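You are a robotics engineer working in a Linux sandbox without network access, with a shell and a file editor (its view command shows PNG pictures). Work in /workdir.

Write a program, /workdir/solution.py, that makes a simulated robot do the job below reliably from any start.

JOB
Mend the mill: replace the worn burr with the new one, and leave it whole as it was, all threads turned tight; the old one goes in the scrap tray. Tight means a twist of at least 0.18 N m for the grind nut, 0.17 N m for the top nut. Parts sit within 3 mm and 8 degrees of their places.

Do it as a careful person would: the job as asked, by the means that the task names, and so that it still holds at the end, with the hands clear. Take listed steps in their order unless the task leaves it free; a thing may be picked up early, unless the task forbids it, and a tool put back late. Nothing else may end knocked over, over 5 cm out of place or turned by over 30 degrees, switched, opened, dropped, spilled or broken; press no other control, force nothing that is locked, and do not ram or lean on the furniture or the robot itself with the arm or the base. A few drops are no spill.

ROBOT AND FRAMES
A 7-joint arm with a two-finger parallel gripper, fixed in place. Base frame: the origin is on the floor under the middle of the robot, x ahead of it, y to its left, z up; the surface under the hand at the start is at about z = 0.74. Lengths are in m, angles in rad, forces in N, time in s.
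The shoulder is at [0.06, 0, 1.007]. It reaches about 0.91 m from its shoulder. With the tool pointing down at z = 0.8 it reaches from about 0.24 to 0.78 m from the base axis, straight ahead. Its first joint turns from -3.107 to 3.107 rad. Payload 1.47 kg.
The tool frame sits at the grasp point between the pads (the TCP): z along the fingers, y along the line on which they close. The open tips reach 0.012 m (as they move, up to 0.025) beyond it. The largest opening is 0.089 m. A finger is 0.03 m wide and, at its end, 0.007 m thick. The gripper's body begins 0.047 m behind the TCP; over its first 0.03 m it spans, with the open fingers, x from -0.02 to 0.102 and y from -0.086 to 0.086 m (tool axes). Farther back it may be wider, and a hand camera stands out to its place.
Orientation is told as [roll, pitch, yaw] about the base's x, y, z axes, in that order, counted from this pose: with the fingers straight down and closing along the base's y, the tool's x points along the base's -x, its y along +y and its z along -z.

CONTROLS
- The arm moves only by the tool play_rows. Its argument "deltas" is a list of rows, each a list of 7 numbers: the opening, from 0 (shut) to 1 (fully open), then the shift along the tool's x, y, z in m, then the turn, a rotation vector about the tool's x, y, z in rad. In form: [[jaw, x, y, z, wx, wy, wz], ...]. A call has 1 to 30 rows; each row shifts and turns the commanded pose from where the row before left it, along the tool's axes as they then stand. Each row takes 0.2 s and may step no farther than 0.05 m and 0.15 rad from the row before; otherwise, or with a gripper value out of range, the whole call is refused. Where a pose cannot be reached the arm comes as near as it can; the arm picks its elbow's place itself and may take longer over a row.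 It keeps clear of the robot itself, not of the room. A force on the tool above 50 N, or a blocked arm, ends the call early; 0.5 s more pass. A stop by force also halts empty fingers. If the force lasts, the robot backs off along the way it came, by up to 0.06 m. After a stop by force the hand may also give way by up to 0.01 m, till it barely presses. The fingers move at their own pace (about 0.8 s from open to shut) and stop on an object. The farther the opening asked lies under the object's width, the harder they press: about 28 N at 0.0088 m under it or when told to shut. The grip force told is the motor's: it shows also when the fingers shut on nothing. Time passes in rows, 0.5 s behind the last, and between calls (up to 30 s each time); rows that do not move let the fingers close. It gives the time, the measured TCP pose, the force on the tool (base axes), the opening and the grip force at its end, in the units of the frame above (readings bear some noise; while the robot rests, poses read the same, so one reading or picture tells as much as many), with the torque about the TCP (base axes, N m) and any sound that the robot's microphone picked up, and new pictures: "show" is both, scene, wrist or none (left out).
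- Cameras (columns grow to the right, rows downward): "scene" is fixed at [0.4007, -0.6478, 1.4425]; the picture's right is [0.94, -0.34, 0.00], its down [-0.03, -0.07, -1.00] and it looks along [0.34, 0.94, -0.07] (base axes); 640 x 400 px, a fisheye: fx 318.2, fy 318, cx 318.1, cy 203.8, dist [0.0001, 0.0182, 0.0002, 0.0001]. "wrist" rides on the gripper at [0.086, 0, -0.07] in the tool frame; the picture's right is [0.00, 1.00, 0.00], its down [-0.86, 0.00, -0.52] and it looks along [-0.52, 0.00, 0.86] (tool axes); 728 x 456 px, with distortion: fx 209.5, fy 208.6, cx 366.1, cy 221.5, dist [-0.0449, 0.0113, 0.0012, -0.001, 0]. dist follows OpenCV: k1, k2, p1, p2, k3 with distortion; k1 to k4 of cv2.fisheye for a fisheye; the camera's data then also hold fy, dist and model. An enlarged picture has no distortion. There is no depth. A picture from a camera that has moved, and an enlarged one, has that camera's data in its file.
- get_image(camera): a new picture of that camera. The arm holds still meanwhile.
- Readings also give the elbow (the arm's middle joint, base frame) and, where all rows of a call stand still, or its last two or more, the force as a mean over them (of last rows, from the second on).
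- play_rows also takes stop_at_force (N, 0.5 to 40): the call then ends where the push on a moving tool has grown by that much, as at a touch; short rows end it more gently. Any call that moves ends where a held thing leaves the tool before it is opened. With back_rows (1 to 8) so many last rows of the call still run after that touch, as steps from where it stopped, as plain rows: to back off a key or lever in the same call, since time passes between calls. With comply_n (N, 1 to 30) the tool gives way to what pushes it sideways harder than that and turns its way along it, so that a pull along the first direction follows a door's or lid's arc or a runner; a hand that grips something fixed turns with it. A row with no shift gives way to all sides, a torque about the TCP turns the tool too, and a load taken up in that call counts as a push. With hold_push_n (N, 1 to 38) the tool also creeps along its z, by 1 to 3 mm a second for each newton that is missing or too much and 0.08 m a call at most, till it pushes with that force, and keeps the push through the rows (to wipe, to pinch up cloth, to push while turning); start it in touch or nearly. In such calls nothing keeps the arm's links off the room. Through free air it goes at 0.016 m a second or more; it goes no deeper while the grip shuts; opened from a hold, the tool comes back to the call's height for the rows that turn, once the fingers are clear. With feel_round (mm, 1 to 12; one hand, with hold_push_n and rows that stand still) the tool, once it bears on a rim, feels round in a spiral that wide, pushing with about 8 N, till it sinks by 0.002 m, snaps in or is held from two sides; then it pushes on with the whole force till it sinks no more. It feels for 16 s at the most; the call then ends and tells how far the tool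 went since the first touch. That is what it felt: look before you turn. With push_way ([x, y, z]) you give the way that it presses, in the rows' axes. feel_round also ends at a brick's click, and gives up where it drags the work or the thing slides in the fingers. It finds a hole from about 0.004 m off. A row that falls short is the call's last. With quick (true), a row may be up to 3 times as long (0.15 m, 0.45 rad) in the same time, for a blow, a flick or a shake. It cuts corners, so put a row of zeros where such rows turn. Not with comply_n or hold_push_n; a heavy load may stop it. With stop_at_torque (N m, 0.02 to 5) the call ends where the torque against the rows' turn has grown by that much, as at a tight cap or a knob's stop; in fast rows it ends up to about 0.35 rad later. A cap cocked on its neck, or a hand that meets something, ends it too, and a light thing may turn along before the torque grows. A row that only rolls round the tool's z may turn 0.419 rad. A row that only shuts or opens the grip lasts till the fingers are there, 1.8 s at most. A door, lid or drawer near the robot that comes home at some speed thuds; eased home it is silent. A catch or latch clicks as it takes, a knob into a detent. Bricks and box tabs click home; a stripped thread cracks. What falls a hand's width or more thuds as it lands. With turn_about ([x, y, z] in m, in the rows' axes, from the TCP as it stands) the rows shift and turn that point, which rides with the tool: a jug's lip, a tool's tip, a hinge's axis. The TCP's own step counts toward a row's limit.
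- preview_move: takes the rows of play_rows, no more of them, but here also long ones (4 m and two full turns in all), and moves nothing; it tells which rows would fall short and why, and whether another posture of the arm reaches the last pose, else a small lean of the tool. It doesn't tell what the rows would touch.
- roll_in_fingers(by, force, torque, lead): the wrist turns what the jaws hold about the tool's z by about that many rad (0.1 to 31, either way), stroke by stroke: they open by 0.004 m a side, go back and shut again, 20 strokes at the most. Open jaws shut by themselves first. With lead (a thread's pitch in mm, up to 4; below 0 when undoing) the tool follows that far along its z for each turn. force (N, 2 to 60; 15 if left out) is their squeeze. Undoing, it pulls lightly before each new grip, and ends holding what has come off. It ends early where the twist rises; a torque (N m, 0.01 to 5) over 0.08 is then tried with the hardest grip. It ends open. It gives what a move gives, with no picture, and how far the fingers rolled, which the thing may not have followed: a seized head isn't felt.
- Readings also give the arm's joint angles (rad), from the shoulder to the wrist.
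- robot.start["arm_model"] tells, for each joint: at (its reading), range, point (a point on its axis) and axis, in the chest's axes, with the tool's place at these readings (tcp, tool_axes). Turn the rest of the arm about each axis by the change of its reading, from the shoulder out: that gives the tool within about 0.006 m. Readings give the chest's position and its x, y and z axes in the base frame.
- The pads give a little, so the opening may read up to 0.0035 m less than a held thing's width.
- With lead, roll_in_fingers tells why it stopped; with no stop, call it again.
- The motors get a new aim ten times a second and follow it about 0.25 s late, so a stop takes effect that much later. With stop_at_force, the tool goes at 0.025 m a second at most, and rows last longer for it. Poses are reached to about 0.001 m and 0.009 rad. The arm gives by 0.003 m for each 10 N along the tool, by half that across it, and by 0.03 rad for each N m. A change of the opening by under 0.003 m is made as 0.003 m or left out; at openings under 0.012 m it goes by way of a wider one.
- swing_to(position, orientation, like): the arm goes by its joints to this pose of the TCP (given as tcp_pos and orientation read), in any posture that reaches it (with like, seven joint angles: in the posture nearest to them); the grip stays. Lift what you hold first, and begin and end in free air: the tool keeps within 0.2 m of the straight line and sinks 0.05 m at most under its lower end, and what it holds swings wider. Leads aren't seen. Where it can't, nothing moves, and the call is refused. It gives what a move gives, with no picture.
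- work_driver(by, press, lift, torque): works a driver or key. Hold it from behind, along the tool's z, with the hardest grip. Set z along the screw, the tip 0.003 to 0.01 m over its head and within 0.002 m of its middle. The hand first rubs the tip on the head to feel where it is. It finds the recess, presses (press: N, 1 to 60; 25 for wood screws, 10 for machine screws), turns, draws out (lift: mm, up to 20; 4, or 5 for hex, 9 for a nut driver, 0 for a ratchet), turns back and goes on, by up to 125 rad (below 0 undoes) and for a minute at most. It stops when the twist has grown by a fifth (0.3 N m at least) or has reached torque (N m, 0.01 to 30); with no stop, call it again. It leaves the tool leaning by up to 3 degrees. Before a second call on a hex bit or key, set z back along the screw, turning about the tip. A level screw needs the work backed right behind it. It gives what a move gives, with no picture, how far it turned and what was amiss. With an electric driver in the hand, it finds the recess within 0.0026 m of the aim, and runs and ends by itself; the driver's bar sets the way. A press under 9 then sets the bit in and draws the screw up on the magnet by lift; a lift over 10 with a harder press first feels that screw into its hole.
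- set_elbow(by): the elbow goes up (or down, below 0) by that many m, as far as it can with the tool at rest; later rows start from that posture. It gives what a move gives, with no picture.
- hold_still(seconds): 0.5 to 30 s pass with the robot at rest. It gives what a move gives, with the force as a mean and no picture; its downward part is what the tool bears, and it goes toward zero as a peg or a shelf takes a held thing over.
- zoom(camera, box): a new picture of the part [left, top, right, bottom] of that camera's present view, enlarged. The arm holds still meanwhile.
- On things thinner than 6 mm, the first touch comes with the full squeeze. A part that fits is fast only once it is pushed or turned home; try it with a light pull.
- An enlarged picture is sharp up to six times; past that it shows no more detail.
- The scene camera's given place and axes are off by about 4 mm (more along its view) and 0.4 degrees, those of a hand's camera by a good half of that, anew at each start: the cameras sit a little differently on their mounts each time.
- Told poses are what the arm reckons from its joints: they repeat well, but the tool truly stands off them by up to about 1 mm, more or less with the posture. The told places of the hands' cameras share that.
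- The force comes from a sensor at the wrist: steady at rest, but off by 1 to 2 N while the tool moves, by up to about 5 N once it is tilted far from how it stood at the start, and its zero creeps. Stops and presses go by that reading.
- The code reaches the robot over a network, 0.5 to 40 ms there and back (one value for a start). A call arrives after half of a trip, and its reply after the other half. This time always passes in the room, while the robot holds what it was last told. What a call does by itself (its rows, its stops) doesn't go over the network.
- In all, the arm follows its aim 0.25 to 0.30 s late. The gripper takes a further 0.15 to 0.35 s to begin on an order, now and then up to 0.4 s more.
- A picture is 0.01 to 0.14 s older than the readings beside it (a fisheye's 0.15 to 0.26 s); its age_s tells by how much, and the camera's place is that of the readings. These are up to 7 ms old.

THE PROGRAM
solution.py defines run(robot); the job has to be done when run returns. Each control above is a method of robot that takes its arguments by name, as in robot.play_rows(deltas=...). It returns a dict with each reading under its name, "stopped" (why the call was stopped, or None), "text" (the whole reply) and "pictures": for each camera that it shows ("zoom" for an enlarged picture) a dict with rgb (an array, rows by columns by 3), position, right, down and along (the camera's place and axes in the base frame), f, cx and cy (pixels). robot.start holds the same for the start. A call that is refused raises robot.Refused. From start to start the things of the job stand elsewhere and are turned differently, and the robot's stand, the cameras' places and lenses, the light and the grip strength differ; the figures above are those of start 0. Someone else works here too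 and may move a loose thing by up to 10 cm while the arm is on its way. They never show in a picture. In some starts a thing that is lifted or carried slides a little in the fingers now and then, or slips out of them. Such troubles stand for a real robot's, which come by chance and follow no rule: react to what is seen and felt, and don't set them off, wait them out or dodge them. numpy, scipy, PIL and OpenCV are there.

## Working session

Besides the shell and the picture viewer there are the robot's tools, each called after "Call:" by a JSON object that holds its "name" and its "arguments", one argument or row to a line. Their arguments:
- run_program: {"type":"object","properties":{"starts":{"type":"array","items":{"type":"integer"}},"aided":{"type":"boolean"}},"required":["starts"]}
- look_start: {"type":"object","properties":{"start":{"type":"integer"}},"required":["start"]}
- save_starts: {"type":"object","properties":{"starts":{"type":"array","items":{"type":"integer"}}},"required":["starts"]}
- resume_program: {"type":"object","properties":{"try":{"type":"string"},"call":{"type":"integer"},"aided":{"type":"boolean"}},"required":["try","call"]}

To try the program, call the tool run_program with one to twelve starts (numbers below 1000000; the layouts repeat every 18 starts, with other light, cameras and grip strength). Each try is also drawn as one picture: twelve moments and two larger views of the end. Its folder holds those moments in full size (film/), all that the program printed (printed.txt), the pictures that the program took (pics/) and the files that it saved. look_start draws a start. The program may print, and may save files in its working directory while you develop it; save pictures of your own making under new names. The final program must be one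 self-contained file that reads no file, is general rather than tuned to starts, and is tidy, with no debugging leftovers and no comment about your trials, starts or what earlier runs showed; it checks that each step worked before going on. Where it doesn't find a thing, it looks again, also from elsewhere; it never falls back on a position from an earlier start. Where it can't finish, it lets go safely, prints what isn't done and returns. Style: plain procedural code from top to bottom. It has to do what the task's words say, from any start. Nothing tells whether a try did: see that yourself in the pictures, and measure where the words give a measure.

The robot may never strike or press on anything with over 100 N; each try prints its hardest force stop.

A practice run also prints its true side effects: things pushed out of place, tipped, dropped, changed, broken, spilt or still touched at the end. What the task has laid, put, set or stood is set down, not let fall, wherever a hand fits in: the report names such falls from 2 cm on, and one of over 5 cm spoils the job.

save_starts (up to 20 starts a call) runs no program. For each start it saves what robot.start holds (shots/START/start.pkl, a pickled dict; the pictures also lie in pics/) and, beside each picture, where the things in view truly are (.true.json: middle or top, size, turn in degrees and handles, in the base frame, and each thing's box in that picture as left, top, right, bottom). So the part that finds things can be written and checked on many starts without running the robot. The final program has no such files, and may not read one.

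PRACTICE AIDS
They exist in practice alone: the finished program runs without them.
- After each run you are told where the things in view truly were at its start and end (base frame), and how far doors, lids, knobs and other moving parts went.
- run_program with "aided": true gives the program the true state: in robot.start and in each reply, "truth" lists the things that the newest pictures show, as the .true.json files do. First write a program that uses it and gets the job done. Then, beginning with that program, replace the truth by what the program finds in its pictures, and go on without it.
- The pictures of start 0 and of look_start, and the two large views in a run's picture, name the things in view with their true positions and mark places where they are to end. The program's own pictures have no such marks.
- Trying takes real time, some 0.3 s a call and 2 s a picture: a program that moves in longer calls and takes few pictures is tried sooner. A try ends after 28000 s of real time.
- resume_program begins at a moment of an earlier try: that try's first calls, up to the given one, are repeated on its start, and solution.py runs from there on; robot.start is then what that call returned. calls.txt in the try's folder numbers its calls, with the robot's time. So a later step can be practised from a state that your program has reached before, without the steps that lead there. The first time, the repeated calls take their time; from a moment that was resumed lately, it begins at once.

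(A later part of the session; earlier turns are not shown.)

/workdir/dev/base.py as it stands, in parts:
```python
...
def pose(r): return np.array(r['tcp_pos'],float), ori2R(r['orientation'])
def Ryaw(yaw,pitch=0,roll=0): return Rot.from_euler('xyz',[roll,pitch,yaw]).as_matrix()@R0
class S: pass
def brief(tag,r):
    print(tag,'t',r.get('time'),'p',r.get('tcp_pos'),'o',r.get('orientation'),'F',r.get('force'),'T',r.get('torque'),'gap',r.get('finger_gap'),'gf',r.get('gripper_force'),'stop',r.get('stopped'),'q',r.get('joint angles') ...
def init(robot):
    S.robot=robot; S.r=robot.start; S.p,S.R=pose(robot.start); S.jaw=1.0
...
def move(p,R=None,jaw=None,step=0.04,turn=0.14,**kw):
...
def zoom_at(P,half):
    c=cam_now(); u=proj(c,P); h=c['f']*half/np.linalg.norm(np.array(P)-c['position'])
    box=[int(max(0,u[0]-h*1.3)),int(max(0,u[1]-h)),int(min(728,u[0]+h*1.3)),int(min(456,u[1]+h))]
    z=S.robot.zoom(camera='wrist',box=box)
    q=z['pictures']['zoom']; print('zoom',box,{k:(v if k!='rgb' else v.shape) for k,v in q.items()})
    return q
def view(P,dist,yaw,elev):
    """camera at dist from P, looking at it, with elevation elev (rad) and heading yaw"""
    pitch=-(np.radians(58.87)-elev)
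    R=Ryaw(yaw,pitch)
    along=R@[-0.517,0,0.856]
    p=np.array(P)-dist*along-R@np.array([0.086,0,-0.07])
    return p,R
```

Call:
{"name": "run_program", "arguments": {
  "starts": [0],
  "aided": true
}}

```text
start 0: the program ran to its end; ended at 20 s after 16 calls; force stops 0; side effects: none; picture: runs/002_start0/film.png
truly, at the start (base frame, m): new burr middle [0.682, -0.027, 0.757], turned -99.0 degrees; bearing bridge middle [0.635, -0.17, 0.874], turned -90.0 degrees; mill crank middle [0.66, -0.206, 0.917], turned -55.0 degrees; grind nut middle [0.635, -0.17, 0.889], turned -90.0 degrees; top nut middle [0.635, -0.17, 0.92], turned -90.0 degrees; worn burr middle [0.635, -0.17, 0.848], turned -90.0 degrees; mill scrap top [0.665, -0.43, 0.744], turned -90.0 degrees; hand coffee mill middle [0.635, -0.17, 0.831], turned -90.0 degrees
truly, at the end (base frame, m): new burr middle [0.682, -0.027, 0.757], turned -99.0 degrees; bearing bridge middle [0.635, -0.17, 0.874], turned -90.0 degrees; mill crank middle [0.66, -0.206, 0.917], turned -55.0 degrees; grind nut middle [0.635, -0.17, 0.889], turned -90.0 degrees; top nut middle [0.635, -0.17, 0.92], turned -90.0 degrees; worn burr middle [0.635, -0.17, 0.848], turned -90.0 degrees; mill scrap top [0.665, -0.43, 0.744], turned -90.0 degrees; hand coffee mill middle [0.635, -0.17, 0.831], turned -90.0 degrees; coffee mill drawer middle [0.624, -0.17, 0.77], slid to 0.0 (shut 0.0, open 0.06); leaflet middle [0.895, 0.12, 0.873], turned -85.0 degrees
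truly, parts that move: coffee mill drawer slides from 0 (shut) to 60 (open) mm: 0 at the start, 0 to 0 on the way, 0 at the end
5 times; it has an f, cx and cy of its own
b t 4.1 p [0.5385, -0.1703, 0.994] o [0.0, -0.417, 0.009] F [-0.1, 0.1, 0.3] T [-0.03, -0.01, -0.03] gap 0.0887 gf 0.0 stop None q [-2.058, -1.014, 1.222, 2.147, 1.314, 1.367, 1.936]
zoom [278, 153, 453, 288] {'position': array([ 0.4314, -0.1713,  1.0233]), 'right': array([-0.0072,  1.    , -0.    ]), 'down': array([0.5723, 0.0042, 0.82  ]), 'along': array([ 0.82  ,  0.0059, -0.5723]), 'f': 691.5, 'cx': 365.5, 'cy': 230.5, 'age_s': 0.131, 'rgb': (453, 728, 3)}
zoom [325, 204, 405, 266] {'position': array([ 0.4313, -0.1713,  1.0232]), 'right': array([-6.9e-03,  1.0e+00, -2.0e-04]), 'down': array([0.5723, 0.0042, 0.82  ]), 'along': array([ 0.82  ,  0.0056, -0.5723]), 'f': 1519.5, 'cx': 371.5, 'cy': 128.0, 'age_s': 0.117, 'rgb': (453, 728, 3)}
c t 8.0 p [0.6406, -0.1698, 1.0012] o [-0.004, 0.279, -0.009] F [0.1, -0.1, -0.4] T [0.03, 0.03, 0.0] gap 0.0887 gf 0.1 stop None q [-0.257, 0.93, 0.016, 0.518, -0.087, 1.962, 2.882]
zoom [254, 136, 477, 307] {'position': array([ 0.5776, -0.1691,  1.092 ]), 'right': array([ 0.0075,  1.    , -0.0034]), 'down': array([ 0.9653, -0.0064,  0.2611]), 'along': array([ 0.261 , -0.0052, -0.9653]), 'f': 542.4, 'cx': 364.9, 'cy': 227.2, 'age_s': 0.107, 'rgb': (453, 728, 3)}
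c t 11.6 p [0.51, -0.171, 0.9452] o [-0.002, -0.817, -0.002] F [-0.1, 0.0, 0.0] T [0.0, 0.01, -0.03] gap 0.0887 gf 0.0 stop None q [0.08, -0.215, -0.386, 2.539, 1.456, 0.155, 1.424]
zoom [288, 160, 446, 282] {'position': array([ 0.4   , -0.1708,  0.9307]), 'right': array([ 0.0042,  1.    , -0.0016]), 'down': array([2.091e-01, 6.000e-04, 9.779e-01]), 'along': array([ 0.9779, -0.0045, -0.2091]), 'f': 767.2, 'cx': 360.1, 'cy': 228.8, 'age_s': 0.107, 'rgb': (453, 728, 3)}
zoom [327, 207, 407, 269] {'position': array([ 0.4   , -0.1707,  0.9308]), 'right': array([ 0.0038,  1.    , -0.0017]), 'down': array([2.093e-01, 8.000e-04, 9.778e-01]), 'along': array([ 0.9778, -0.0042, -0.2093]), 'f': 1521.5, 'cx': 356.9, 'cy': 106.0, 'age_s': 0.104, 'rgb': (453, 728, 3)}
d t 16.9 p [0.646, -0.0271, 0.8728] o [0.002, -0.066, 0.002] F [0.0, 0.2, 0.1] T [-0.02, 0.0, 0.0] gap 0.0887 gf 0.1 stop None q [0.091, 0.44, -0.159, 1.756, 0.094, 0.887, 3.03]
zoom [334, 198, 396, 245] {'position': array([ 0.5556, -0.0278,  0.9367]), 'right': array([-0.0011,  1.    ,  0.0021]), 'down': array([ 8.206e-01, -3.000e-04,  5.715e-01]), 'along': array([ 0.5715,  0.0024, -0.8206]), 'f': 2008.1, 'cx': 374.4, 'cy': 227.0, 'age_s': 0.098, 'rgb': (453, 728, 3)}
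```

```bash
cd /workdir/runs/002_start0; ls . pics; head -30 printed.txt; cat calls.txt
```

```text
.:
calls.txt
film
film.png
pics
printed.txt
solution.py

pics:
000_scene.json
000_scene.png
000_wrist.json
000_wrist.png
001_wrist.json
001_wrist.png
002_zoom.json
002_zoom.png
003_wrist.json
003_wrist.png
004_zoom.json
004_zoom.png
005_zoom.json
005_zoom.png
006_wrist.json
006_wrist.png
008_zoom.json
008_zoom.png
010_wrist.json
010_wrist.png
011_zoom.json
011_zoom.png
012_zoom.json
012_zoom.png
016_wrist.json
016_wrist.png
017_zoom.json
017_zoom.png
a t 1.9 p [0.5002, 0.0798, 1.1207] o [0.003, -0.396, -0.004] F [0.1, 0.3, 0.1] T [-0.03, 0.02, -0.03] gap 0.0887 gf 0.0 stop None q [-1.525, -1.232, 0.841, 2.032, 1.14, 1.688, 2.513]
time: 1.9
tcp_pos: [0.5002, 0.0798, 1.1207]
orientation: [0.003, -0.396, -0.004]
force: [0.1, 0.3, 0.1]
torque: [-0.03, 0.02, -0.03]
finger_gap: 0.0887
gripper_force: 0.0
joint angles: [-1.525, -1.232, 0.841, 2.032, 1.14, 1.688, 2.513]
elbow: [0.087, 0.266, 1.1371]
joints allow a turn about the tool's z of: [0.524, -6.283]
chest position: [0.0002, 0.0001, 1.0072]
chest axes: [[1.0, 0.0001, 0.0], [-0.0001, 1.0, 0.0], [0.0, 0.0, 1.0]]
1.75 times; it has an f, cx and cy of its own
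b t 4.1 p [0.5385, -0.1703, 0.994] o [0.0, -0.417, 0.009] F [-0.1, 0.1, 0.3] T [-0.03, -0.01, -0.03] gap 0.0887 gf 0.0 stop None q [-2.058, -1.014, 1.222, 2.147, 1.314, 1.367, 1.936]
zoom [278, 153, 453, 288] {'position': array([ 0.4314, -0.1713,  1.0233]), 'right': array([-0.0072,  1.    , -0.    ]), 'down': array([0.5723, 0.0042, 0.82  ]), 'along': array([ 0.82  ,  0.0059, -0.5723]), 'f': 691.5, 'cx': 365.5, 'cy': 230.5, 'age_s': 0.131, 'rgb': (453, 728, 3)}
zoom [325, 204, 405, 266] {'position': array([ 0.4313, -0.1713,  1.0232]), 'right': array([-6.9e-03,  1.0e+00, -2.0e-04]), 'down': array([0.5723, 0.0042, 0.82  ]), 'along': array([ 0.82  ,  0.0056, -0.5723]), 'f': 1519.5, 'cx': 371.5, 'cy': 128.0, 'age_s': 0.117, 'rgb': (453, 728, 3)}
c t 8.0 p [0.6406, -0.1698, 1.0012] o [-0.004, 0.279, -0.009] F [0.1, -0.1, -0.4] T [0.03, 0.03, 0.0] gap 0.0887 gf 0.1 stop None q [-0.257, 0.93, 0.016, 0.518, -0.087, 1.962, 2.882]
zoom [254, 136, 477, 307] {'position': array([ 0.5776, -0.1691,  1.092 ]), 'right': array([ 0.0075,  1.    , -0.0034]), 'down': array([ 0.9653, -0.0064,  0.2611]), 'along': array([ 0.261 , -0.0052, -0.9653]), 'f': 542.4, 'cx': 364.9, 'cy': 227.2, 'age_s': 0.107, 'rgb': (453, 728, 3)}
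c t 11.6 p [0.51, -0.171, 0.9452] o [-0.002, -0.817, -0.002] F [-0.1, 0.0, 0.0] T [0.0, 0.01, -0.03] gap 0.0887 gf 0.0 stop None q [0.08, -0.215, -0.386, 2.539, 1.456, 0.155, 1.424]
zoom [288, 160, 446, 282] {'position': array([ 0.4   , -0.1708,  0.9307]), 'right': array([ 0.0042,  1.    , -0.0016]), 'down': array([2.091e-01, 6.000e-04, 9.779e-01]), 'along': array([ 0.9779, -0.0045, -0.2091]), 'f': 767.2, 'cx': 360.1, 'cy': 228.8, 'age_s': 0.107, 'rgb': (453, 728, 3)}
zoom [327, 207, 407, 269] {'position': array([ 0.4   , -0.1707,  0.9308]), 'right': array([ 0.0038,  1.    , -0.0017]), 'down': array([2.093e-01, 8.000e-04, 9.778e-01]), 'along': array([ 0.9778, -0.0042, -0.2093]), 'f': 1521.5, 'cx': 356.9, 'cy': 106.0, 'age_s': 0.104, 'rgb': (453, 728, 3)}
d t 16.9 p [0.646, -0.0271, 0.8728] o [0.002, -0.066, 0.002] F [0.0, 0.2, 0.1] T [-0.02, 0.0, 0.0] gap 0.0887 gf 0.1 stop None q [0.091, 0.44, -0.159, 1.756, 0.094, 0.887, 3.03]
zoom [334, 198, 396, 245] {'position': array([ 0.5556, -0.0278,  0.9367]), 'right': array([-0.0011,  1.    ,  0.0021]), 'down': array([ 8.206e-01, -3.000e-04,  5.715e-01]), 'along': array([ 0.5715,  0.0024, -0.8206]), 'f': 2008.1, 'cx': 374.4, 'cy': 227.0, 'age_s': 0.098, 'rgb': (453, 728, 3)}
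1 1.9 s play_rows
2 2.0 s zoom
3 4.1 s play_rows
4 4.2 s zoom
5 4.2 s zoom
6 8.0 s play_rows
7 8.0 s zoom
8 10.5 s play_rows
9 11.6 s play_rows
10 11.7 s zoom
11 11.7 s zoom
12 13.1 s play_rows
13 15.6 s play_rows
14 16.9 s play_rows
15 17.0 s zoom
16 19.5 s play_rows
```

```bash
cd /workdir; cat > dev/mont.py <<'E'
import sys,cv2,numpy as np
# usage: mont.py out cols scale [-r] files...
out,cols,sc=sys.argv[1],int(sys.argv[2]),float(sys.argv[3]); fs=sys.argv[4:]
rot='-r' in fs; fs=[f for f in fs if f!='-r']
ims=[]
for f in fs:
    im=cv2.imread(f)
    if rot: im=cv2.rotate(im,cv2.ROTATE_180)
    im=cv2.resize(im,None,fx=sc,fy=sc,interpolation=cv2.INTER_AREA if sc<1 else cv2.INTER_CUBIC)
    cv2.putText(im,'/'.join(f.split('/')[-3:])[-32:],(3,12),0,0.42,(0,255,255),1); ims.append(im)
H=max(i.shape[0] for i in ims);W=max(i.shape[1] for i in ims)
rows=(len(ims)+cols-1)//cols
o=np.zeros((rows*H,cols*W,3),np.uint8)
for k,i in enumerate(ims): o[k//cols*H:k//cols*H+i.shape[0],k%cols*W:k%cols*W+i.shape[1]]=i
cv2.imwrite(out,o)
E
P=runs/002_start0/pics; python3 dev/mont.py /tmp/a.png 1 1.8 -r $P/002_zoom.png;  python3 dev/mont.py /tmp/b.png 2 1 -r $P/004_zoom.png $P/005_zoom.png $P/008_zoom.png $P/011_zoom.png $P/012_zoom.png $P/017_zoom.png
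```

```text
(no output)
```

View /tmp/a.png

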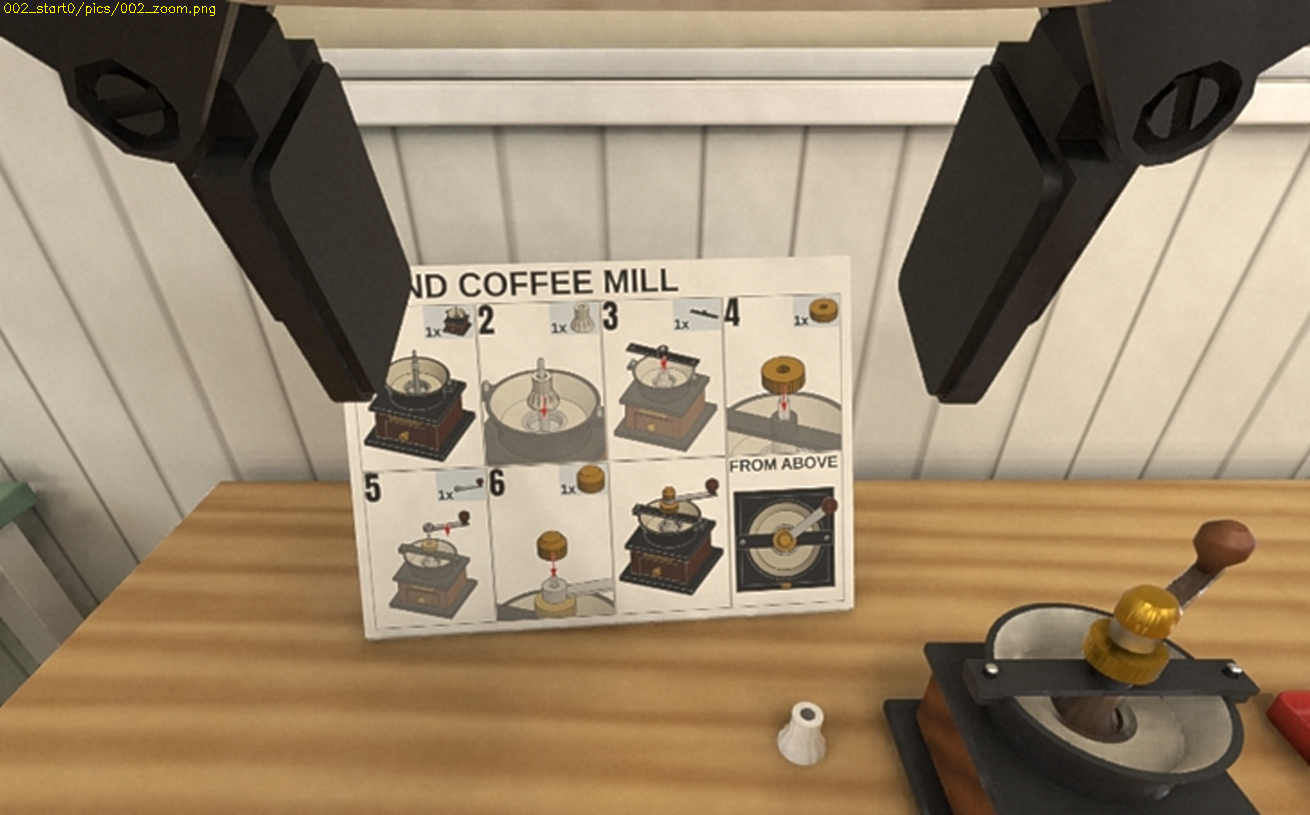

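View /tmp/b.png

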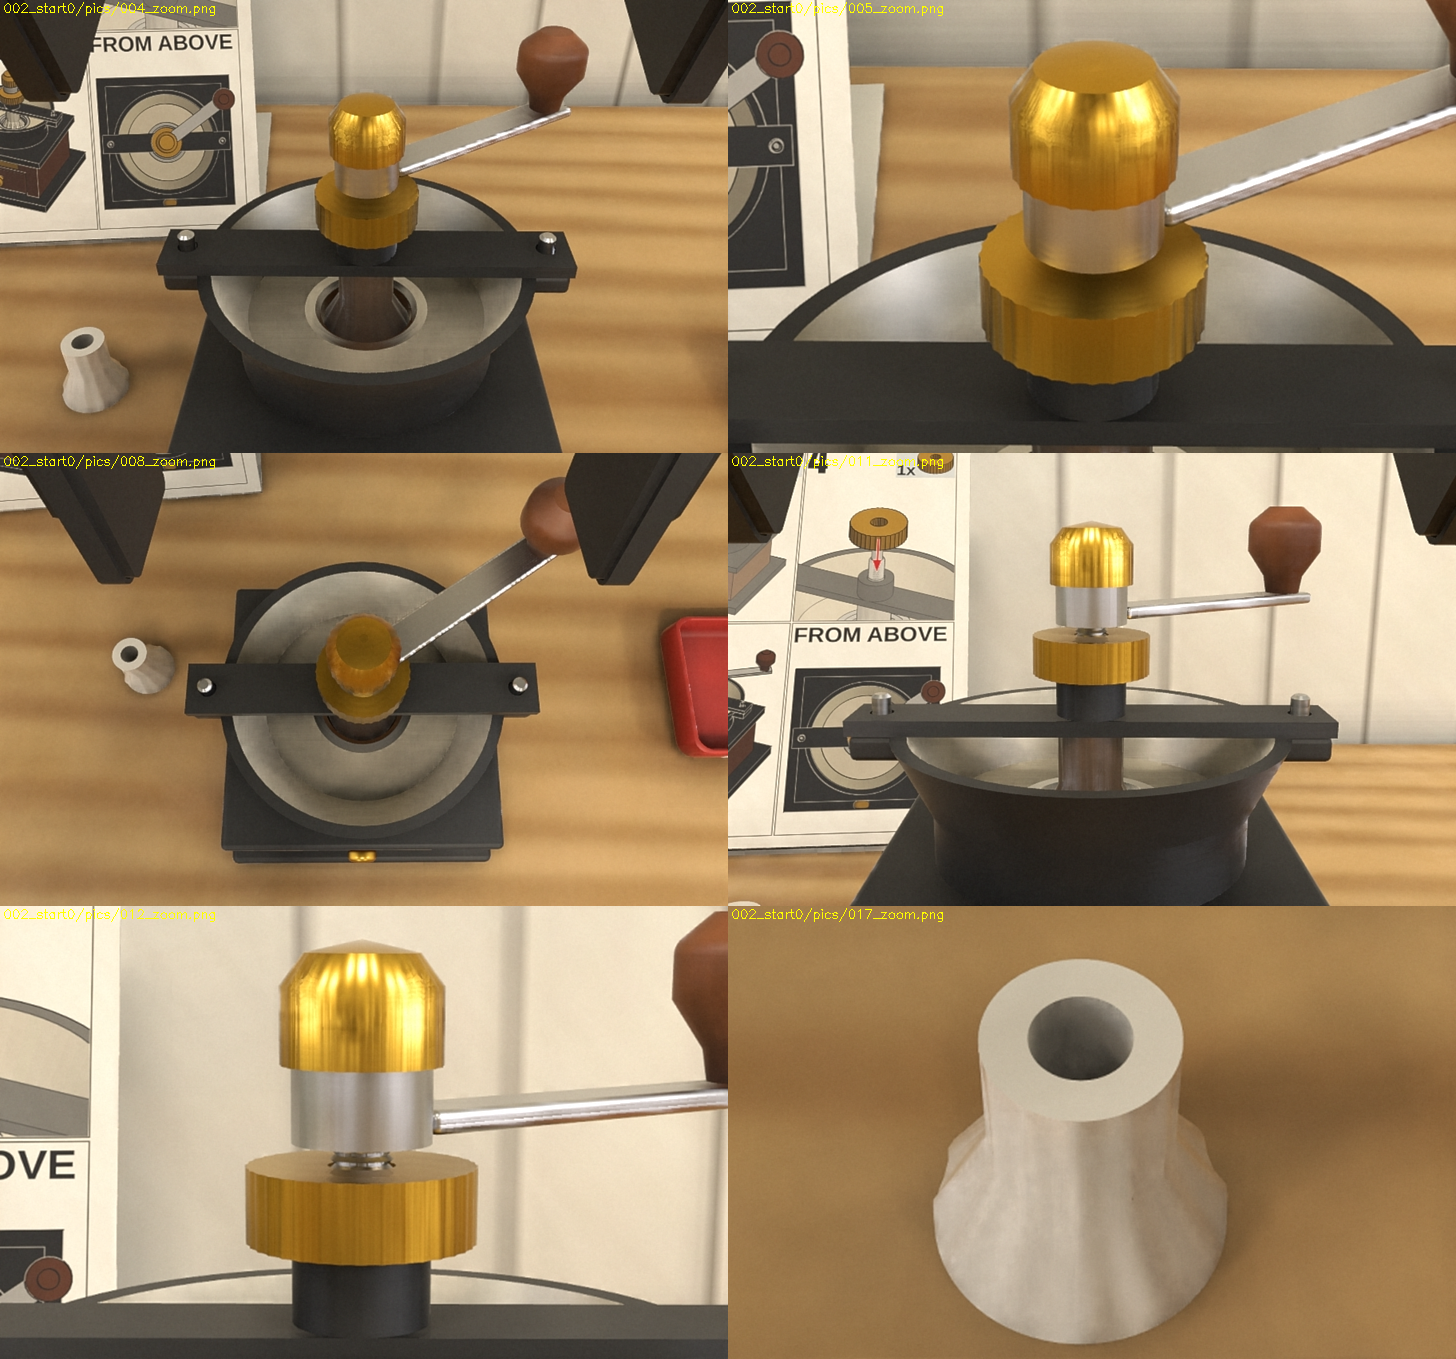

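```bash
cd /workdir; cat >> dev/base.py <<'E'
def truth(name,r=None):
    for t in (r or S.r).get('truth',[]):
        if t['name']==name: return t
def grip(j,n=1):
    S.jaw=j; S.r=S.robot.play_rows(deltas=[[j,0,0,0,0,0,0]]*n); return S.r
def zoom_tcp(off=(0,0,0.02),half=0.03):
    p,R=pose(S.r); return zoom_at(p+R@np.array(off),half)
E
sed -i 's/; print(.zoom.,box.*$//' dev/base.py
cat dev/base.py > solution.py; cat >> solution.py <<'E'
def run(robot):
    init(robot)
    print(robot.start['truth'])
    M=np.array([0.635,-0.17,0.0]); Y=Ryaw(np.pi/2)
    r=move(M+[0,0,1.0],Y,jaw=0.5,show='wrist'); brief('a',r); print(r['text'])
    r=move(M+[0,0,0.9375],Y,step=0.02); brief('b',r)
    zoom_tcp()
    r=grip(0.0); brief('grip',r); print(r['text'])
    zoom_tcp()
    for i in range(3):
        S.r=r=robot.roll_in_fingers(by=-12,force=30,torque=0.6,lead=-1.0); print(r['text'])
        zoom_tcp()
        if 'off' in r['text']: break
E
```

```text
(no output)
```

Call:
{"name": "run_program", "arguments": {
  "starts": [0],
  "aided": true
}}

```text
start 0: the program ran to its end; ended at 185 s after 11 calls; force stops 0; side effects: none; picture: runs/003_start0/film.png
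truly, at the start (base frame, m): new burr middle [0.682, -0.027, 0.757], turned -99.0 degrees; bearing bridge middle [0.635, -0.17, 0.874], turned -90.0 degrees; mill crank middle [0.66, -0.206, 0.917], turned -55.0 degrees; grind nut middle [0.635, -0.17, 0.889], turned -90.0 degrees; top nut middle [0.635, -0.17, 0.92], turned -90.0 degrees; worn burr middle [0.635, -0.17, 0.848], turned -90.0 degrees; mill scrap top [0.665, -0.43, 0.744], turned -90.0 degrees; hand coffee mill middle [0.635, -0.17, 0.831], turned -90.0 degrees
truly, at the end (base frame, m): new burr middle [0.682, -0.027, 0.757], turned -99.0 degrees; bearing bridge middle [0.635, -0.17, 0.874], turned -90.0 degrees; mill crank middle [0.655, -0.21, 0.914], turned -63.0 degrees; grind nut middle [0.635, -0.17, 0.889], turned -90.0 degrees; top nut middle [0.635, -0.17, 0.926], turned 170.0 degrees; worn burr middle [0.635, -0.17, 0.848], turned -90.0 degrees; mill scrap top [0.665, -0.43, 0.744], turned -90.0 degrees; hand coffee mill middle [0.635, -0.17, 0.831], turned -90.0 degrees; coffee mill drawer middle [0.624, -0.17, 0.77], slid to 0.0 (shut 0.0, open 0.06); scrap tray middle [0.665, -0.43, 0.752], turned -90.0 degrees; leaflet middle [0.895, 0.12, 0.873], turned -85.0 degrees
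truly, parts that move: coffee mill drawer slides from 0 (shut) to 60 (open) mm: 0 at the start, 0 to 0 on the way, 0 at the end
e: [-0.2, 0.1, 0.2]
torque: [-0.03, -0.03, 0.0]
finger_gap: 0.0439
gripper_force: 0.0
joint angles: [-2.691, -0.749, 1.96, 1.311, 0.681, 1.517, 0.913]
elbow: [0.274, 0.049, 1.2081]
joints allow a turn about the tool's z of: [2.269, -4.189]
chest position: [0.0002, 0.0001, 1.0072]
chest axes: [[1.0, 0.0, 0.0], [0.0, 1.0, 0.0], [0.0, 0.0, 1.0]]
b t 4.3 p [0.635, -0.1703, 0.938] o [-0.002, 0.0, 1.569] F [-0.1, 0.1, 0.0] T [-0.01, -0.01, 0.0] gap 0.0439 gf 0.0 stop None q [-2.648, -0.778, 1.993, 1.468, 0.717, 1.354, 0.876]
grip t 6.0 p [0.6349, -0.1702, 0.9381] o [-0.002, 0.001, 1.567] F [-0.2, 0.2, -0.1] T [0.0, 0.01, -0.01] gap 0.0248 gf 28.3 stop None q [-2.648, -0.778, 1.991, 1.468, 0.716, 1.354, 0.876]
time: 6.0
tcp_pos: [0.6349, -0.1702, 0.9381]
orientation: [-0.002, 0.001, 1.567]
force: [-0.2, 0.2, -0.1]
mean force: [-0.11, 0.21, 0.13]
torque: [0.0, 0.01, -0.01]
finger_gap: 0.0248
gripper_force: 28.3
joint angles: [-2.648, -0.778, 1.991, 1.468, 0.716, 1.354, 0.876]
elbow: [0.2769, 0.0632, 1.1999]
joints allow a turn about the tool's z of: [2.269, -4.189]
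chest position: [0.0002, 0.0001, 1.0072]
chest axes: [[1.0, 0.0, 0.0], [0.0, 1.0, 0.0], [0.0, 0.0, 1.0]]
time: 59.0
tcp_pos: [0.6349, -0.1704, 0.9393]
orientation: [0.0, 0.011, -2.141]
force: [-0.3, 0.2, 0.1]
mean force: [-0.28, 0.19, 0.12]
torque: [-0.03, -0.04, 0.0]
finger_gap: 0.038
gripper_force: 0.0
joint angles: [-2.641, -0.792, 1.967, 1.464, 0.747, 1.372, -1.714]
elbow: [0.2792, 0.0641, 1.198]
chest position: [0.0002, 0.0001, 1.0072]
chest axes: [[1.0, 0.0, 0.0], [0.0, 1.0, 0.0], [0.0, 0.0, 1.0]]
fingers rolled: -12.008
strokes: 5
time: 120.9
tcp_pos: [0.6354, -0.1705, 0.9418]
orientation: [-0.022, 0.01, -2.711]
force: [-0.2, 0.3, 0.3]
mean force: [-0.26, 0.24, 0.2]
torque: [-0.04, -0.03, -0.01]
finger_gap: 0.038
gripper_force: 0.0
joint angles: [-2.623, -0.887, 1.85, 1.429, 0.866, 1.464, -1.197]
elbow: [0.2901, 0.073, 1.181]
chest position: [0.0002, 0.0001, 1.0072]
chest axes: [[1.0, 0.0, 0.0], [0.0, 1.0, 0.0], [0.0, 0.0, 1.0]]
fingers rolled: -12.008
strokes: 5
time: 185.0
tcp_pos: [0.6355, -0.1709, 0.9434]
orientation: [-0.019, -0.007, 3.018]
force: [-0.1, 0.3, 0.0]
mean force: [-0.07, 0.3, -0.04]
torque: [-0.05, -0.01, 0.0]
finger_gap: 0.038
gripper_force: 0.1
joint angles: [-2.608, -0.951, 1.772, 1.412, 0.937, 1.52, -0.667]
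elbow: [0.2968, 0.08, 1.1688]
chest position: [0.0002, 0.0001, 1.0072]
chest axes: [[1.0, 0.0, 0.0], [0.0, 1.0, 0.0], [0.0, 0.0, 1.0]]
fingers rolled: -12.008
strokes: 6
```

```bash
cd /workdir; P=runs/003_start0/pics; ls $P | grep png; python3 dev/mont.py /tmp/b.png 2 0.8 -r $P/*zoom.png; cat runs/003_start0/calls.txt
```

```text
000_scene.png
000_wrist.png
001_wrist.png
003_zoom.png
006_zoom.png
009_zoom.png
012_zoom.png
015_zoom.png
1 3.0 s play_rows
2 4.3 s play_rows
3 4.4 s zoom
4 6.0 s play_rows
5 6.1 s zoom
6 59.0 s roll_in_fingers
7 59.0 s zoom
8 120.9 s roll_in_fingers
9 121.0 s zoom
10 185.0 s roll_in_fingers
11 185.1 s zoom
```

View /tmp/b.png

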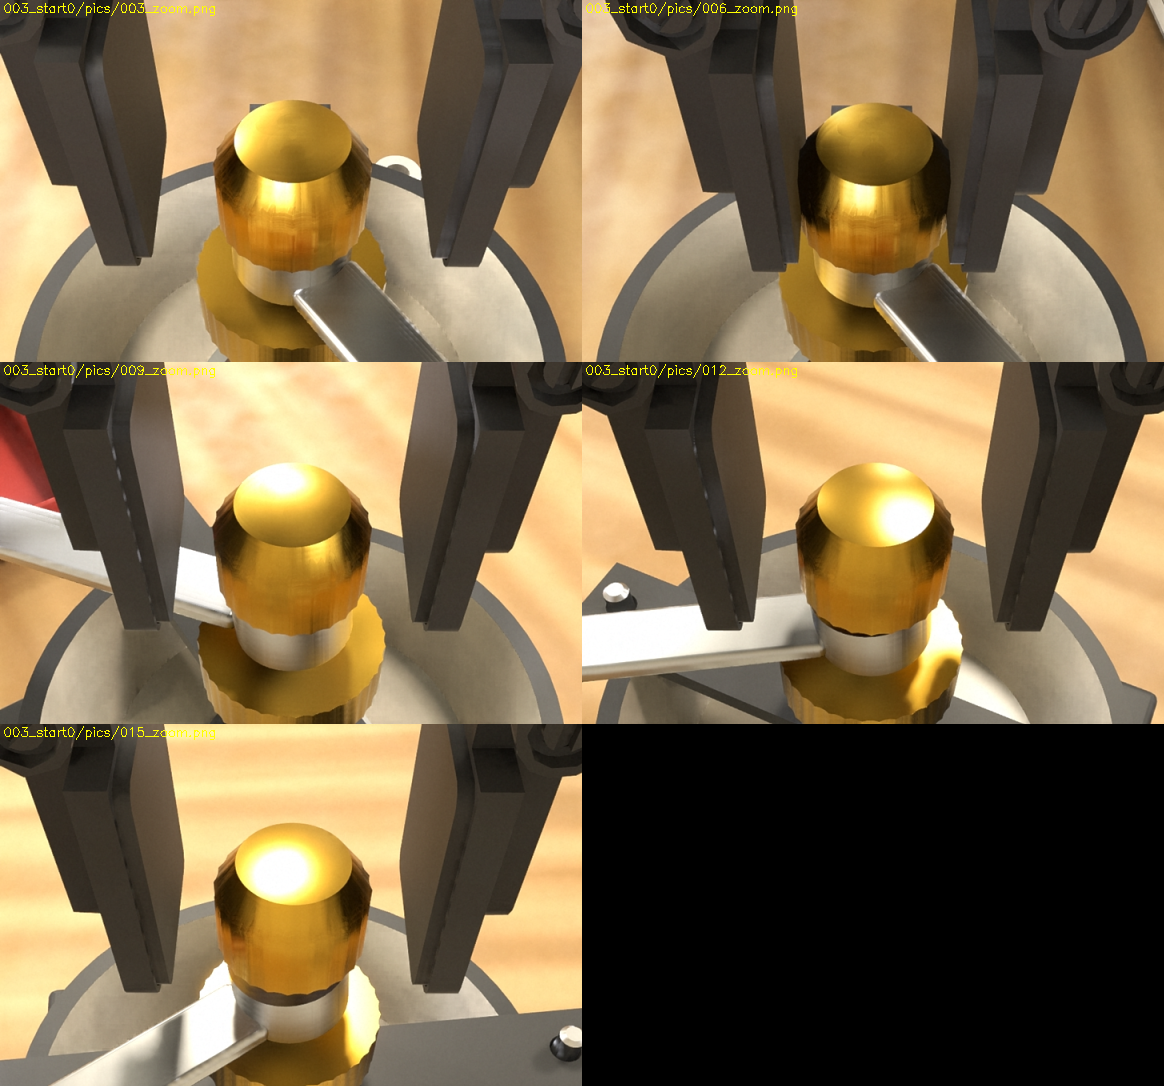

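```bash
cd /workdir; cat >> dev/base.py <<'E'
def short(r):
    keep=[l for l in r['text'].split('\n') if not l.startswith(('chest','elbow','joint','time','force','mean f'))]
    print('  t',r['time'],r.get('mean force',r['force']),' | '.join(keep),'| STOP:',r['stopped'])
def tr(*names):
    for n in names:
        t=truth(n)
        if t: print('    truth',n,t['centre'],t['yaw'],t['tilt'],t['foot_top_z'])
E
cat dev/base.py > solution.py; cat >> solution.py <<'E'
def run(robot):
    S.c0=pickle.load(open('/workdir/shots/0/start.pkl','rb'))['pictures']['wrist'] if False else dict(f=209.5,fy=208.6,cx=366.1,cy=221.5,dist=[-0.0449,0.0113,0.0012,-0.001,0])
    S.robot=robot; S.r=robot.play_rows(deltas=[[0.42,0,0,0,0,0,0]]); S.jaw=0.42
    M=np.array([0.635,-0.17,0.0]); Y=Ryaw(np.pi/2)
    r=move(M+[0,0,0.9435],Y); short(r)
    for i in range(4):
        S.r=r=robot.roll_in_fingers(by=-12,force=30,torque=0.6,lead=-1.0); short(r); print(list(r.keys()))
        if r['finger_gap']<0.03: break
    zoom_tcp()
    p,R=pose(S.r)
    r=move(p+[0,0,0.04],R,jaw=0,step=0.01,show='wrist'); short(r); tr('top nut','mill crank')
    zoom_tcp((0,0,0.05),0.05)
E
```

```text
(no output)
```

Call:
{"name": "resume_program", "arguments": {
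  "try": "003_start0",
  "call": 10,
  "aided": true
}}

```text
start 0: the program ran to its end; ended at 214 s after 6 calls; force stops 0; side effects: mill nut is still touched; picture: runs/004_start0/film.png
truly, at the start (base frame, m): new burr middle [0.682, -0.027, 0.757], turned -99.0 degrees; bearing bridge middle [0.635, -0.17, 0.874], turned -90.0 degrees; mill crank middle [0.66, -0.206, 0.917], turned -55.0 degrees; grind nut middle [0.635, -0.17, 0.889], turned -90.0 degrees; top nut middle [0.635, -0.17, 0.92], turned -90.0 degrees; worn burr middle [0.635, -0.17, 0.848], turned -90.0 degrees; mill scrap top [0.665, -0.43, 0.744], turned -90.0 degrees; hand coffee mill middle [0.635, -0.17, 0.831], turned -90.0 degrees
truly, at the end (base frame, m): new burr middle [0.682, -0.027, 0.757], turned -99.0 degrees; bearing bridge middle [0.635, -0.17, 0.874], turned -90.0 degrees; mill crank middle [0.655, -0.21, 0.914], turned -64.0 degrees; grind nut middle [0.635, -0.17, 0.889], turned -90.0 degrees; top nut middle [0.635, -0.17, 0.972], turned -160.0 degrees; worn burr middle [0.635, -0.17, 0.848], turned -90.0 degrees; mill scrap top [0.665, -0.43, 0.744], turned -90.0 degrees; hand coffee mill middle [0.635, -0.17, 0.831], turned -90.0 degrees; coffee mill drawer middle [0.624, -0.17, 0.77], slid to 0.0 (shut 0.0, open 0.06); scrap tray middle [0.665, -0.43, 0.752], turned -90.0 degrees; leaflet middle [0.895, 0.12, 0.873], turned -85.0 degrees
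truly, parts that move: coffee mill drawer slides from 0 (shut) to 60 (open) mm: 0 at the start, 0 to 0 on the way, 0 at the end
  t 188.5 [-0.1, 0.3, 0.0] tcp_pos: [0.6351, -0.1701, 0.9437] | orientation: [-0.004, -0.002, 1.567] | torque: [-0.04, -0.01, 0.0] | finger_gap: 0.038 | gripper_force: 0.1 | STOP: None
  t 212.4 [-0.1, 0.2, -0.6] tcp_pos: [0.6348, -0.17, 0.9498] | orientation: [-0.002, 0.002, -1.042] | torque: [-0.03, -0.01, -0.01] | finger_gap: 0.0245 | gripper_force: 28.1 | fingers rolled: -6.807 | strokes: 3 | stopped: it has come off its thread and is still held | STOP: it has come off its thread and is still held
['stopped', 'text', 'time', 'tcp_pos', 'orientation', 'force', 'torque', 'finger_gap', 'gripper_force', 'joint angles', 'elbow', 'chest position', 'chest axes', 'fingers rolled', 'strokes', 'truth', 'pictures']
  t 214.0 [-0.2, 0.4, -0.5] tcp_pos: [0.6354, -0.1703, 0.99] | orientation: [-0.002, 0.002, -1.042] | torque: [-0.05, -0.03, 0.0] | finger_gap: 0.0245 | gripper_force: 27.5 | STOP: None
    truth top nut [0.635, -0.17, 0.972] -160.0 0 [0.962, 0.981]
    truth mill crank [0.655, -0.21, 0.914] -64.0 5 [0.891, 0.937]
```

```bash
cd /workdir; cat >> dev/base.py <<'E'
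def resume(robot,jaw):
    S.c0=dict(f=209.5,fy=208.6,cx=366.1,cy=221.5,dist=[-0.0449,0.0113,0.0012,-0.001,0])
    S.robot=robot; S.jaw=jaw; S.r=robot.play_rows(deltas=[[jaw,0,0,0,0,0,0]])
def setdown(xy,R,ztcp,openj):
    p,_=pose(S.r)
    move([p[0],p[1],max(p[2],0.99)]); move([xy[0],xy[1],0.99],R); short(move([xy[0],xy[1],ztcp+0.012],R))
    short(move([xy[0],xy[1],ztcp-0.008],R,step=0.002,stop_at_force=3))
    short(grip(openj)); zoom_tcp()
    short(move([xy[0],xy[1],0.99],R))
E
cat dev/base.py > solution.py; cat >> solution.py <<'E'
def run(robot):
    resume(robot,0)
    M=np.array([0.635,-0.17,0.0]); Y=Ryaw(np.pi/2)
    setdown([0.47,-0.27],Y,0.74+0.028,0.5)
    p,R=view(M+[0,0,0.91],0.17,0.45,np.radians(20)); move(p+[0,0,0.1],R,jaw=1); move(p,R); zoom_at(M+[0,0,0.905],0.025); zoom_at(M+[0.02,-0.035,0.905],0.05)
    move(p+[0,0,0.1],R)
    Rc=Ryaw(np.radians(-64+180))
    move(M+[0,0,0.99],Rc,jaw=0.45,show='wrist'); tr('mill crank'); zoom_at(M+[0,0,0.91],0.02)
    short(move(M+[0,0,0.924],Rc,step=0.01)); short(grip(0)); zoom_tcp()
    short(move(M+[0,0,0.96],Rc,step=0.005,show='wrist')); tr('mill crank'); zoom_tcp()
    setdown([0.47,-0.36],Rc,0.74+0.025,0.5)
    p,R=view(M+[0,0,0.91],0.17,0,np.radians(15)); move(p+[0,0,0.1],R,jaw=1); move(p,R); zoom_at(M+[0,0,0.905],0.025)
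    move(p+[0,0,0.1],R)
    move(M+[0,0,0.99],Y,jaw=0.6,show='wrist'); zoom_at(M+[0,0,0.905],0.025)
    short(move(M+[0,0,0.9085],Y,step=0.01)); zoom_tcp()
    for i in range(6):
        S.r=r=robot.roll_in_fingers(by=-20,force=30,torque=0.6,lead=-1.25); short(r)
        S.r=robot.hold_still(seconds=0.5); t=robot.get_image(camera='wrist'); print(truth('grind nut',t))
        if r['stopped']: break
    zoom_tcp()
E
```

```text
(no output)
```

Call:
{"name": "resume_program", "arguments": {
  "try": "004_start0",
  "call": 15,
  "aided": true
}}

```text
start 0: the program ran to its end; ended at 289 s after 47 calls; force stops 0; side effects: none; picture: runs/005_start0/film.png
truly, at the start (base frame, m): new burr middle [0.682, -0.027, 0.757], turned -99.0 degrees; bearing bridge middle [0.635, -0.17, 0.874], turned -90.0 degrees; mill crank middle [0.66, -0.206, 0.917], turned -55.0 degrees; grind nut middle [0.635, -0.17, 0.889], turned -90.0 degrees; top nut middle [0.635, -0.17, 0.92], turned -90.0 degrees; worn burr middle [0.635, -0.17, 0.848], turned -90.0 degrees; mill scrap top [0.665, -0.43, 0.744], turned -90.0 degrees; hand coffee mill middle [0.635, -0.17, 0.831], turned -90.0 degrees
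truly, at the end (base frame, m): new burr middle [0.682, -0.027, 0.757], turned -99.0 degrees; bearing bridge middle [0.635, -0.17, 0.874], turned -90.0 degrees; mill crank middle [0.655, -0.21, 0.914], turned -64.0 degrees; grind nut middle [0.635, -0.17, 0.889], turned -90.0 degrees; top nut middle [0.505, -0.211, 0.749], turned -107.0 degrees; worn burr middle [0.635, -0.17, 0.848], turned -90.0 degrees; mill scrap top [0.665, -0.43, 0.744], turned -90.0 degrees; hand coffee mill middle [0.635, -0.17, 0.831], turned -90.0 degrees; coffee mill drawer middle [0.624, -0.17, 0.77], slid to 0.0 (shut 0.0, open 0.06); scrap tray middle [0.665, -0.43, 0.752], turned -90.0 degrees
truly, parts that move: coffee mill drawer slides from 0 (shut) to 60 (open) mm: 0 at the start, 0 to 0 on the way, 0 at the end
pproached as far as the arm can: row 1 (row 1: joint 1, 7 at its end (1 is at the shoulder); short by 0.009 m and 0.122 rad) | STOP: None
  t 249.9 [-0.1, 0.42, -0.06] tcp_pos: [0.5298, -0.1202, 0.8772] | orientation: [-0.368, -0.014, 0.152] | torque: [-0.07, -0.03, 0.01] | finger_gap: 0.0 | gripper_force: 20.1 | STOP: None
  t 250.7 [-0.1, 0.5, 0.1] tcp_pos: [0.5299, -0.1192, 0.8774] | orientation: [-0.374, -0.021, 0.16] | torque: [-0.08, -0.02, 0.0] | finger_gap: 0.0 | gripper_force: 20.2 | out of reach, approached as far as the arm can: row 1 (row 1: joint 1, 7 at its end (1 is at the shoulder); short by 0.005 m and 0.052 rad) | STOP: None
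    truth mill crank [0.655, -0.21, 0.914] -64.0 5 [0.891, 0.937]
  t 253.0 [-0.3, 0.5, 0.1] tcp_pos: [0.5287, -0.1184, 0.9024] | orientation: [-0.4, -0.018, 0.166] | torque: [-0.07, -0.05, 0.02] | finger_gap: 0.0 | gripper_force: 20.5 | out of reach, approached as far as the arm can: row 1 (row 1: joint 1, 7 at its end (1 is at the shoulder); short by 0.018 m and 0.122 rad) | STOP: None
  t 275.9 [0.0, 0.3, 0.2] tcp_pos: [0.4554, -0.201, 0.8304] | orientation: [-0.504, 0.054, 0.674] | torque: [-0.04, 0.0, 0.0] | finger_gap: 0.0 | gripper_force: 20.6 | STOP: None
  t 277.4 [-0.04, 0.28, 0.25] tcp_pos: [0.4555, -0.2011, 0.8304] | orientation: [-0.504, 0.054, 0.674] | torque: [-0.03, 0.0, -0.01] | finger_gap: 0.0439 | gripper_force: 0.0 | STOP: None
  t 278.2 [-0.1, 0.3, 0.2] tcp_pos: [0.4555, -0.2011, 0.8304] | orientation: [-0.504, 0.054, 0.674] | torque: [-0.03, -0.02, 0.0] | finger_gap: 0.0439 | gripper_force: 0.0 | out of reach, approached as far as the arm can: row 1 (row 1: joint 7 at its end (1 is at the shoulder); short by 0.021 m and 0.122 rad) | STOP: None
  t 284.9 [-0.1, 0.1, 0.2] tcp_pos: [0.5931, -0.1705, 1.0476] | orientation: [-0.127, -0.616, 0.405] | torque: [-0.03, 0.01, -0.03] | finger_gap: 0.0527 | gripper_force: 0.1 | out of reach, approached as far as the arm can: row 1 (row 1: joint 7 at its end (1 is at the shoulder); short by 0.01 m and 0.087 rad) | STOP: None
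  t 287.9 [-0.18, 0.13, 0.13] tcp_pos: [0.5931, -0.1705, 1.0477] | orientation: [-0.127, -0.616, 0.405] | torque: [-0.02, 0.01, -0.01] | finger_gap: 0.0 | gripper_force: 23.1 | fingers rolled: 0.0 | strokes: 0 | stopped: the jaws are shut, and hold nothing | STOP: the jaws are shut, and hold nothing
{'name': 'grind nut', 'centre': [0.635, -0.17, 0.889], 'size': [0.036, 0.036, 0.012], 'yaw': -90.0, 'tilt': 0, 'foot_top_z': [0.883, 0.895]}
```

```bash
cd /workdir; cut -c1-330 runs/005_start0/printed.txt | head -14; cat runs/005_start0/calls.txt | sed -n 14,26p
```

```text
  t 217.7 [-0.1, 0.4, -0.2] tcp_pos: [0.6019, -0.1881, 0.9899] | orientation: [-0.003, 0.0, -0.53] | torque: [-0.05, -0.01, 0.0] | finger_gap: 0.0245 | gripper_force: 28.0 | out of reach, approached as far as the arm can: row 1 (row 1: joint 1, 7 at its end (1 is at the shoulder); short by 0.016 m and 0.122 rad) | STOP: None
  t 241.6 [-0.3, 0.3, -0.3] tcp_pos: [0.526, -0.1209, 0.8708] | orientation: [-0.361, 0.023, 0.108] | torque: [-0.03, -0.04, 0.02] | finger_gap: 0.0245 | gripper_force: 27.5 | STOP: None
  t 242.9 [-0.17, 0.35, 0.1] tcp_pos: [0.526, -0.1209, 0.8709] | orientation: [-0.361, 0.021, 0.117] | torque: [-0.04, -0.01, 0.01] | finger_gap: 0.0448 | gripper_force: 0.1 | heard: thud | STOP: None
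  t 243.6 [-0.2, 0.4, 0.3] tcp_pos: [0.526, -0.1209, 0.8708] | orientation: [-0.36, 0.023, 0.117] | torque: [-0.04, -0.03, 0.02] | finger_gap: 0.0448 | gripper_force: 0.0 | out of reach, approached as far as the arm can: row 1 (row 1: joint 1, 7 at its end (1 is at the shoulder); short by 0.019 m and 0.14 rad) | STOP: None
    truth mill crank [0.655, -0.21, 0.914] -64.0 5 [0.891, 0.937]
  t 248.6 [0.1, 0.3, -0.2] tcp_pos: [0.5298, -0.1203, 0.8771] | orientation: [-0.368, -0.014, 0.143] | torque: [-0.06, 0.01, 0.0] | finger_gap: 0.0403 | gripper_force: 0.0 | out of reach, approached as far as the arm can: row 1 (row 1: joint 1, 7 at its end (1 is at the shoulder); short by 0.009 m and 0.122 rad) | STOP: None
  t 249.9 [-0.1, 0.42, -0.06] tcp_pos: [0.5298, -0.1202, 0.8772] | orientation: [-0.368, -0.014, 0.152] | torque: [-0.07, -0.03, 0.01] | finger_gap: 0.0 | gripper_force: 20.1 | STOP: None
  t 250.7 [-0.1, 0.5, 0.1] tcp_pos: [0.5299, -0.1192, 0.8774] | orientation: [-0.374, -0.021, 0.16] | torque: [-0.08, -0.02, 0.0] | finger_gap: 0.0 | gripper_force: 20.2 | out of reach, approached as far as the arm can: row 1 (row 1: joint 1, 7 at its end (1 is at the shoulder); short by 0.005 m and 0.052 rad) | STOP: None
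    truth mill crank [0.655, -0.21, 0.914] -64.0 5 [0.891, 0.937]
  t 253.0 [-0.3, 0.5, 0.1] tcp_pos: [0.5287, -0.1184, 0.9024] | orientation: [-0.4, -0.018, 0.166] | torque: [-0.07, -0.05, 0.02] | finger_gap: 0.0 | gripper_force: 20.5 | out of reach, approached as far as the arm can: row 1 (row 1: joint 1, 7 at its end (1 is at the shoulder); short by 0.018 m and 0.122 rad) | STOP: None
  t 275.9 [0.0, 0.3, 0.2] tcp_pos: [0.4554, -0.201, 0.8304] | orientation: [-0.504, 0.054, 0.674] | torque: [-0.04, 0.0, 0.0] | finger_gap: 0.0 | gripper_force: 20.6 | STOP: None
  t 277.4 [-0.04, 0.28, 0.25] tcp_pos: [0.4555, -0.2011, 0.8304] | orientation: [-0.504, 0.054, 0.674] | torque: [-0.03, 0.0, -0.01] | finger_gap: 0.0439 | gripper_force: 0.0 | STOP: None
  t 278.2 [-0.1, 0.3, 0.2] tcp_pos: [0.4555, -0.2011, 0.8304] | orientation: [-0.504, 0.054, 0.674] | torque: [-0.03, -0.02, 0.0] | finger_gap: 0.0439 | gripper_force: 0.0 | out of reach, approached as far as the arm can: row 1 (row 1: joint 7 at its end (1 is at the shoulder); short by 0.021 m and 0.122 rad) | STOP: None
  t 284.9 [-0.1, 0.1, 0.2] tcp_pos: [0.5931, -0.1705, 1.0476] | orientation: [-0.127, -0.616, 0.405] | torque: [-0.03, 0.01, -0.03] | finger_gap: 0.0527 | gripper_force: 0.1 | out of reach, approached as far as the arm can: row 1 (row 1: joint 7 at its end (1 is at the shoulder); short by 0.01 m and 0.087 rad) | STOP: None
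14 212.5 s zoom
15 214.0 s play_rows
16 214.8 s play_rows
17 215.6 s play_rows
18 216.9 s play_rows
19 217.7 s play_rows
20 224.2 s play_rows
21 229.4 s play_rows
22 230.5 s play_rows
23 237.1 s play_rows
24 241.6 s play_rows
25 242.9 s play_rows
26 242.9 s zoom
```

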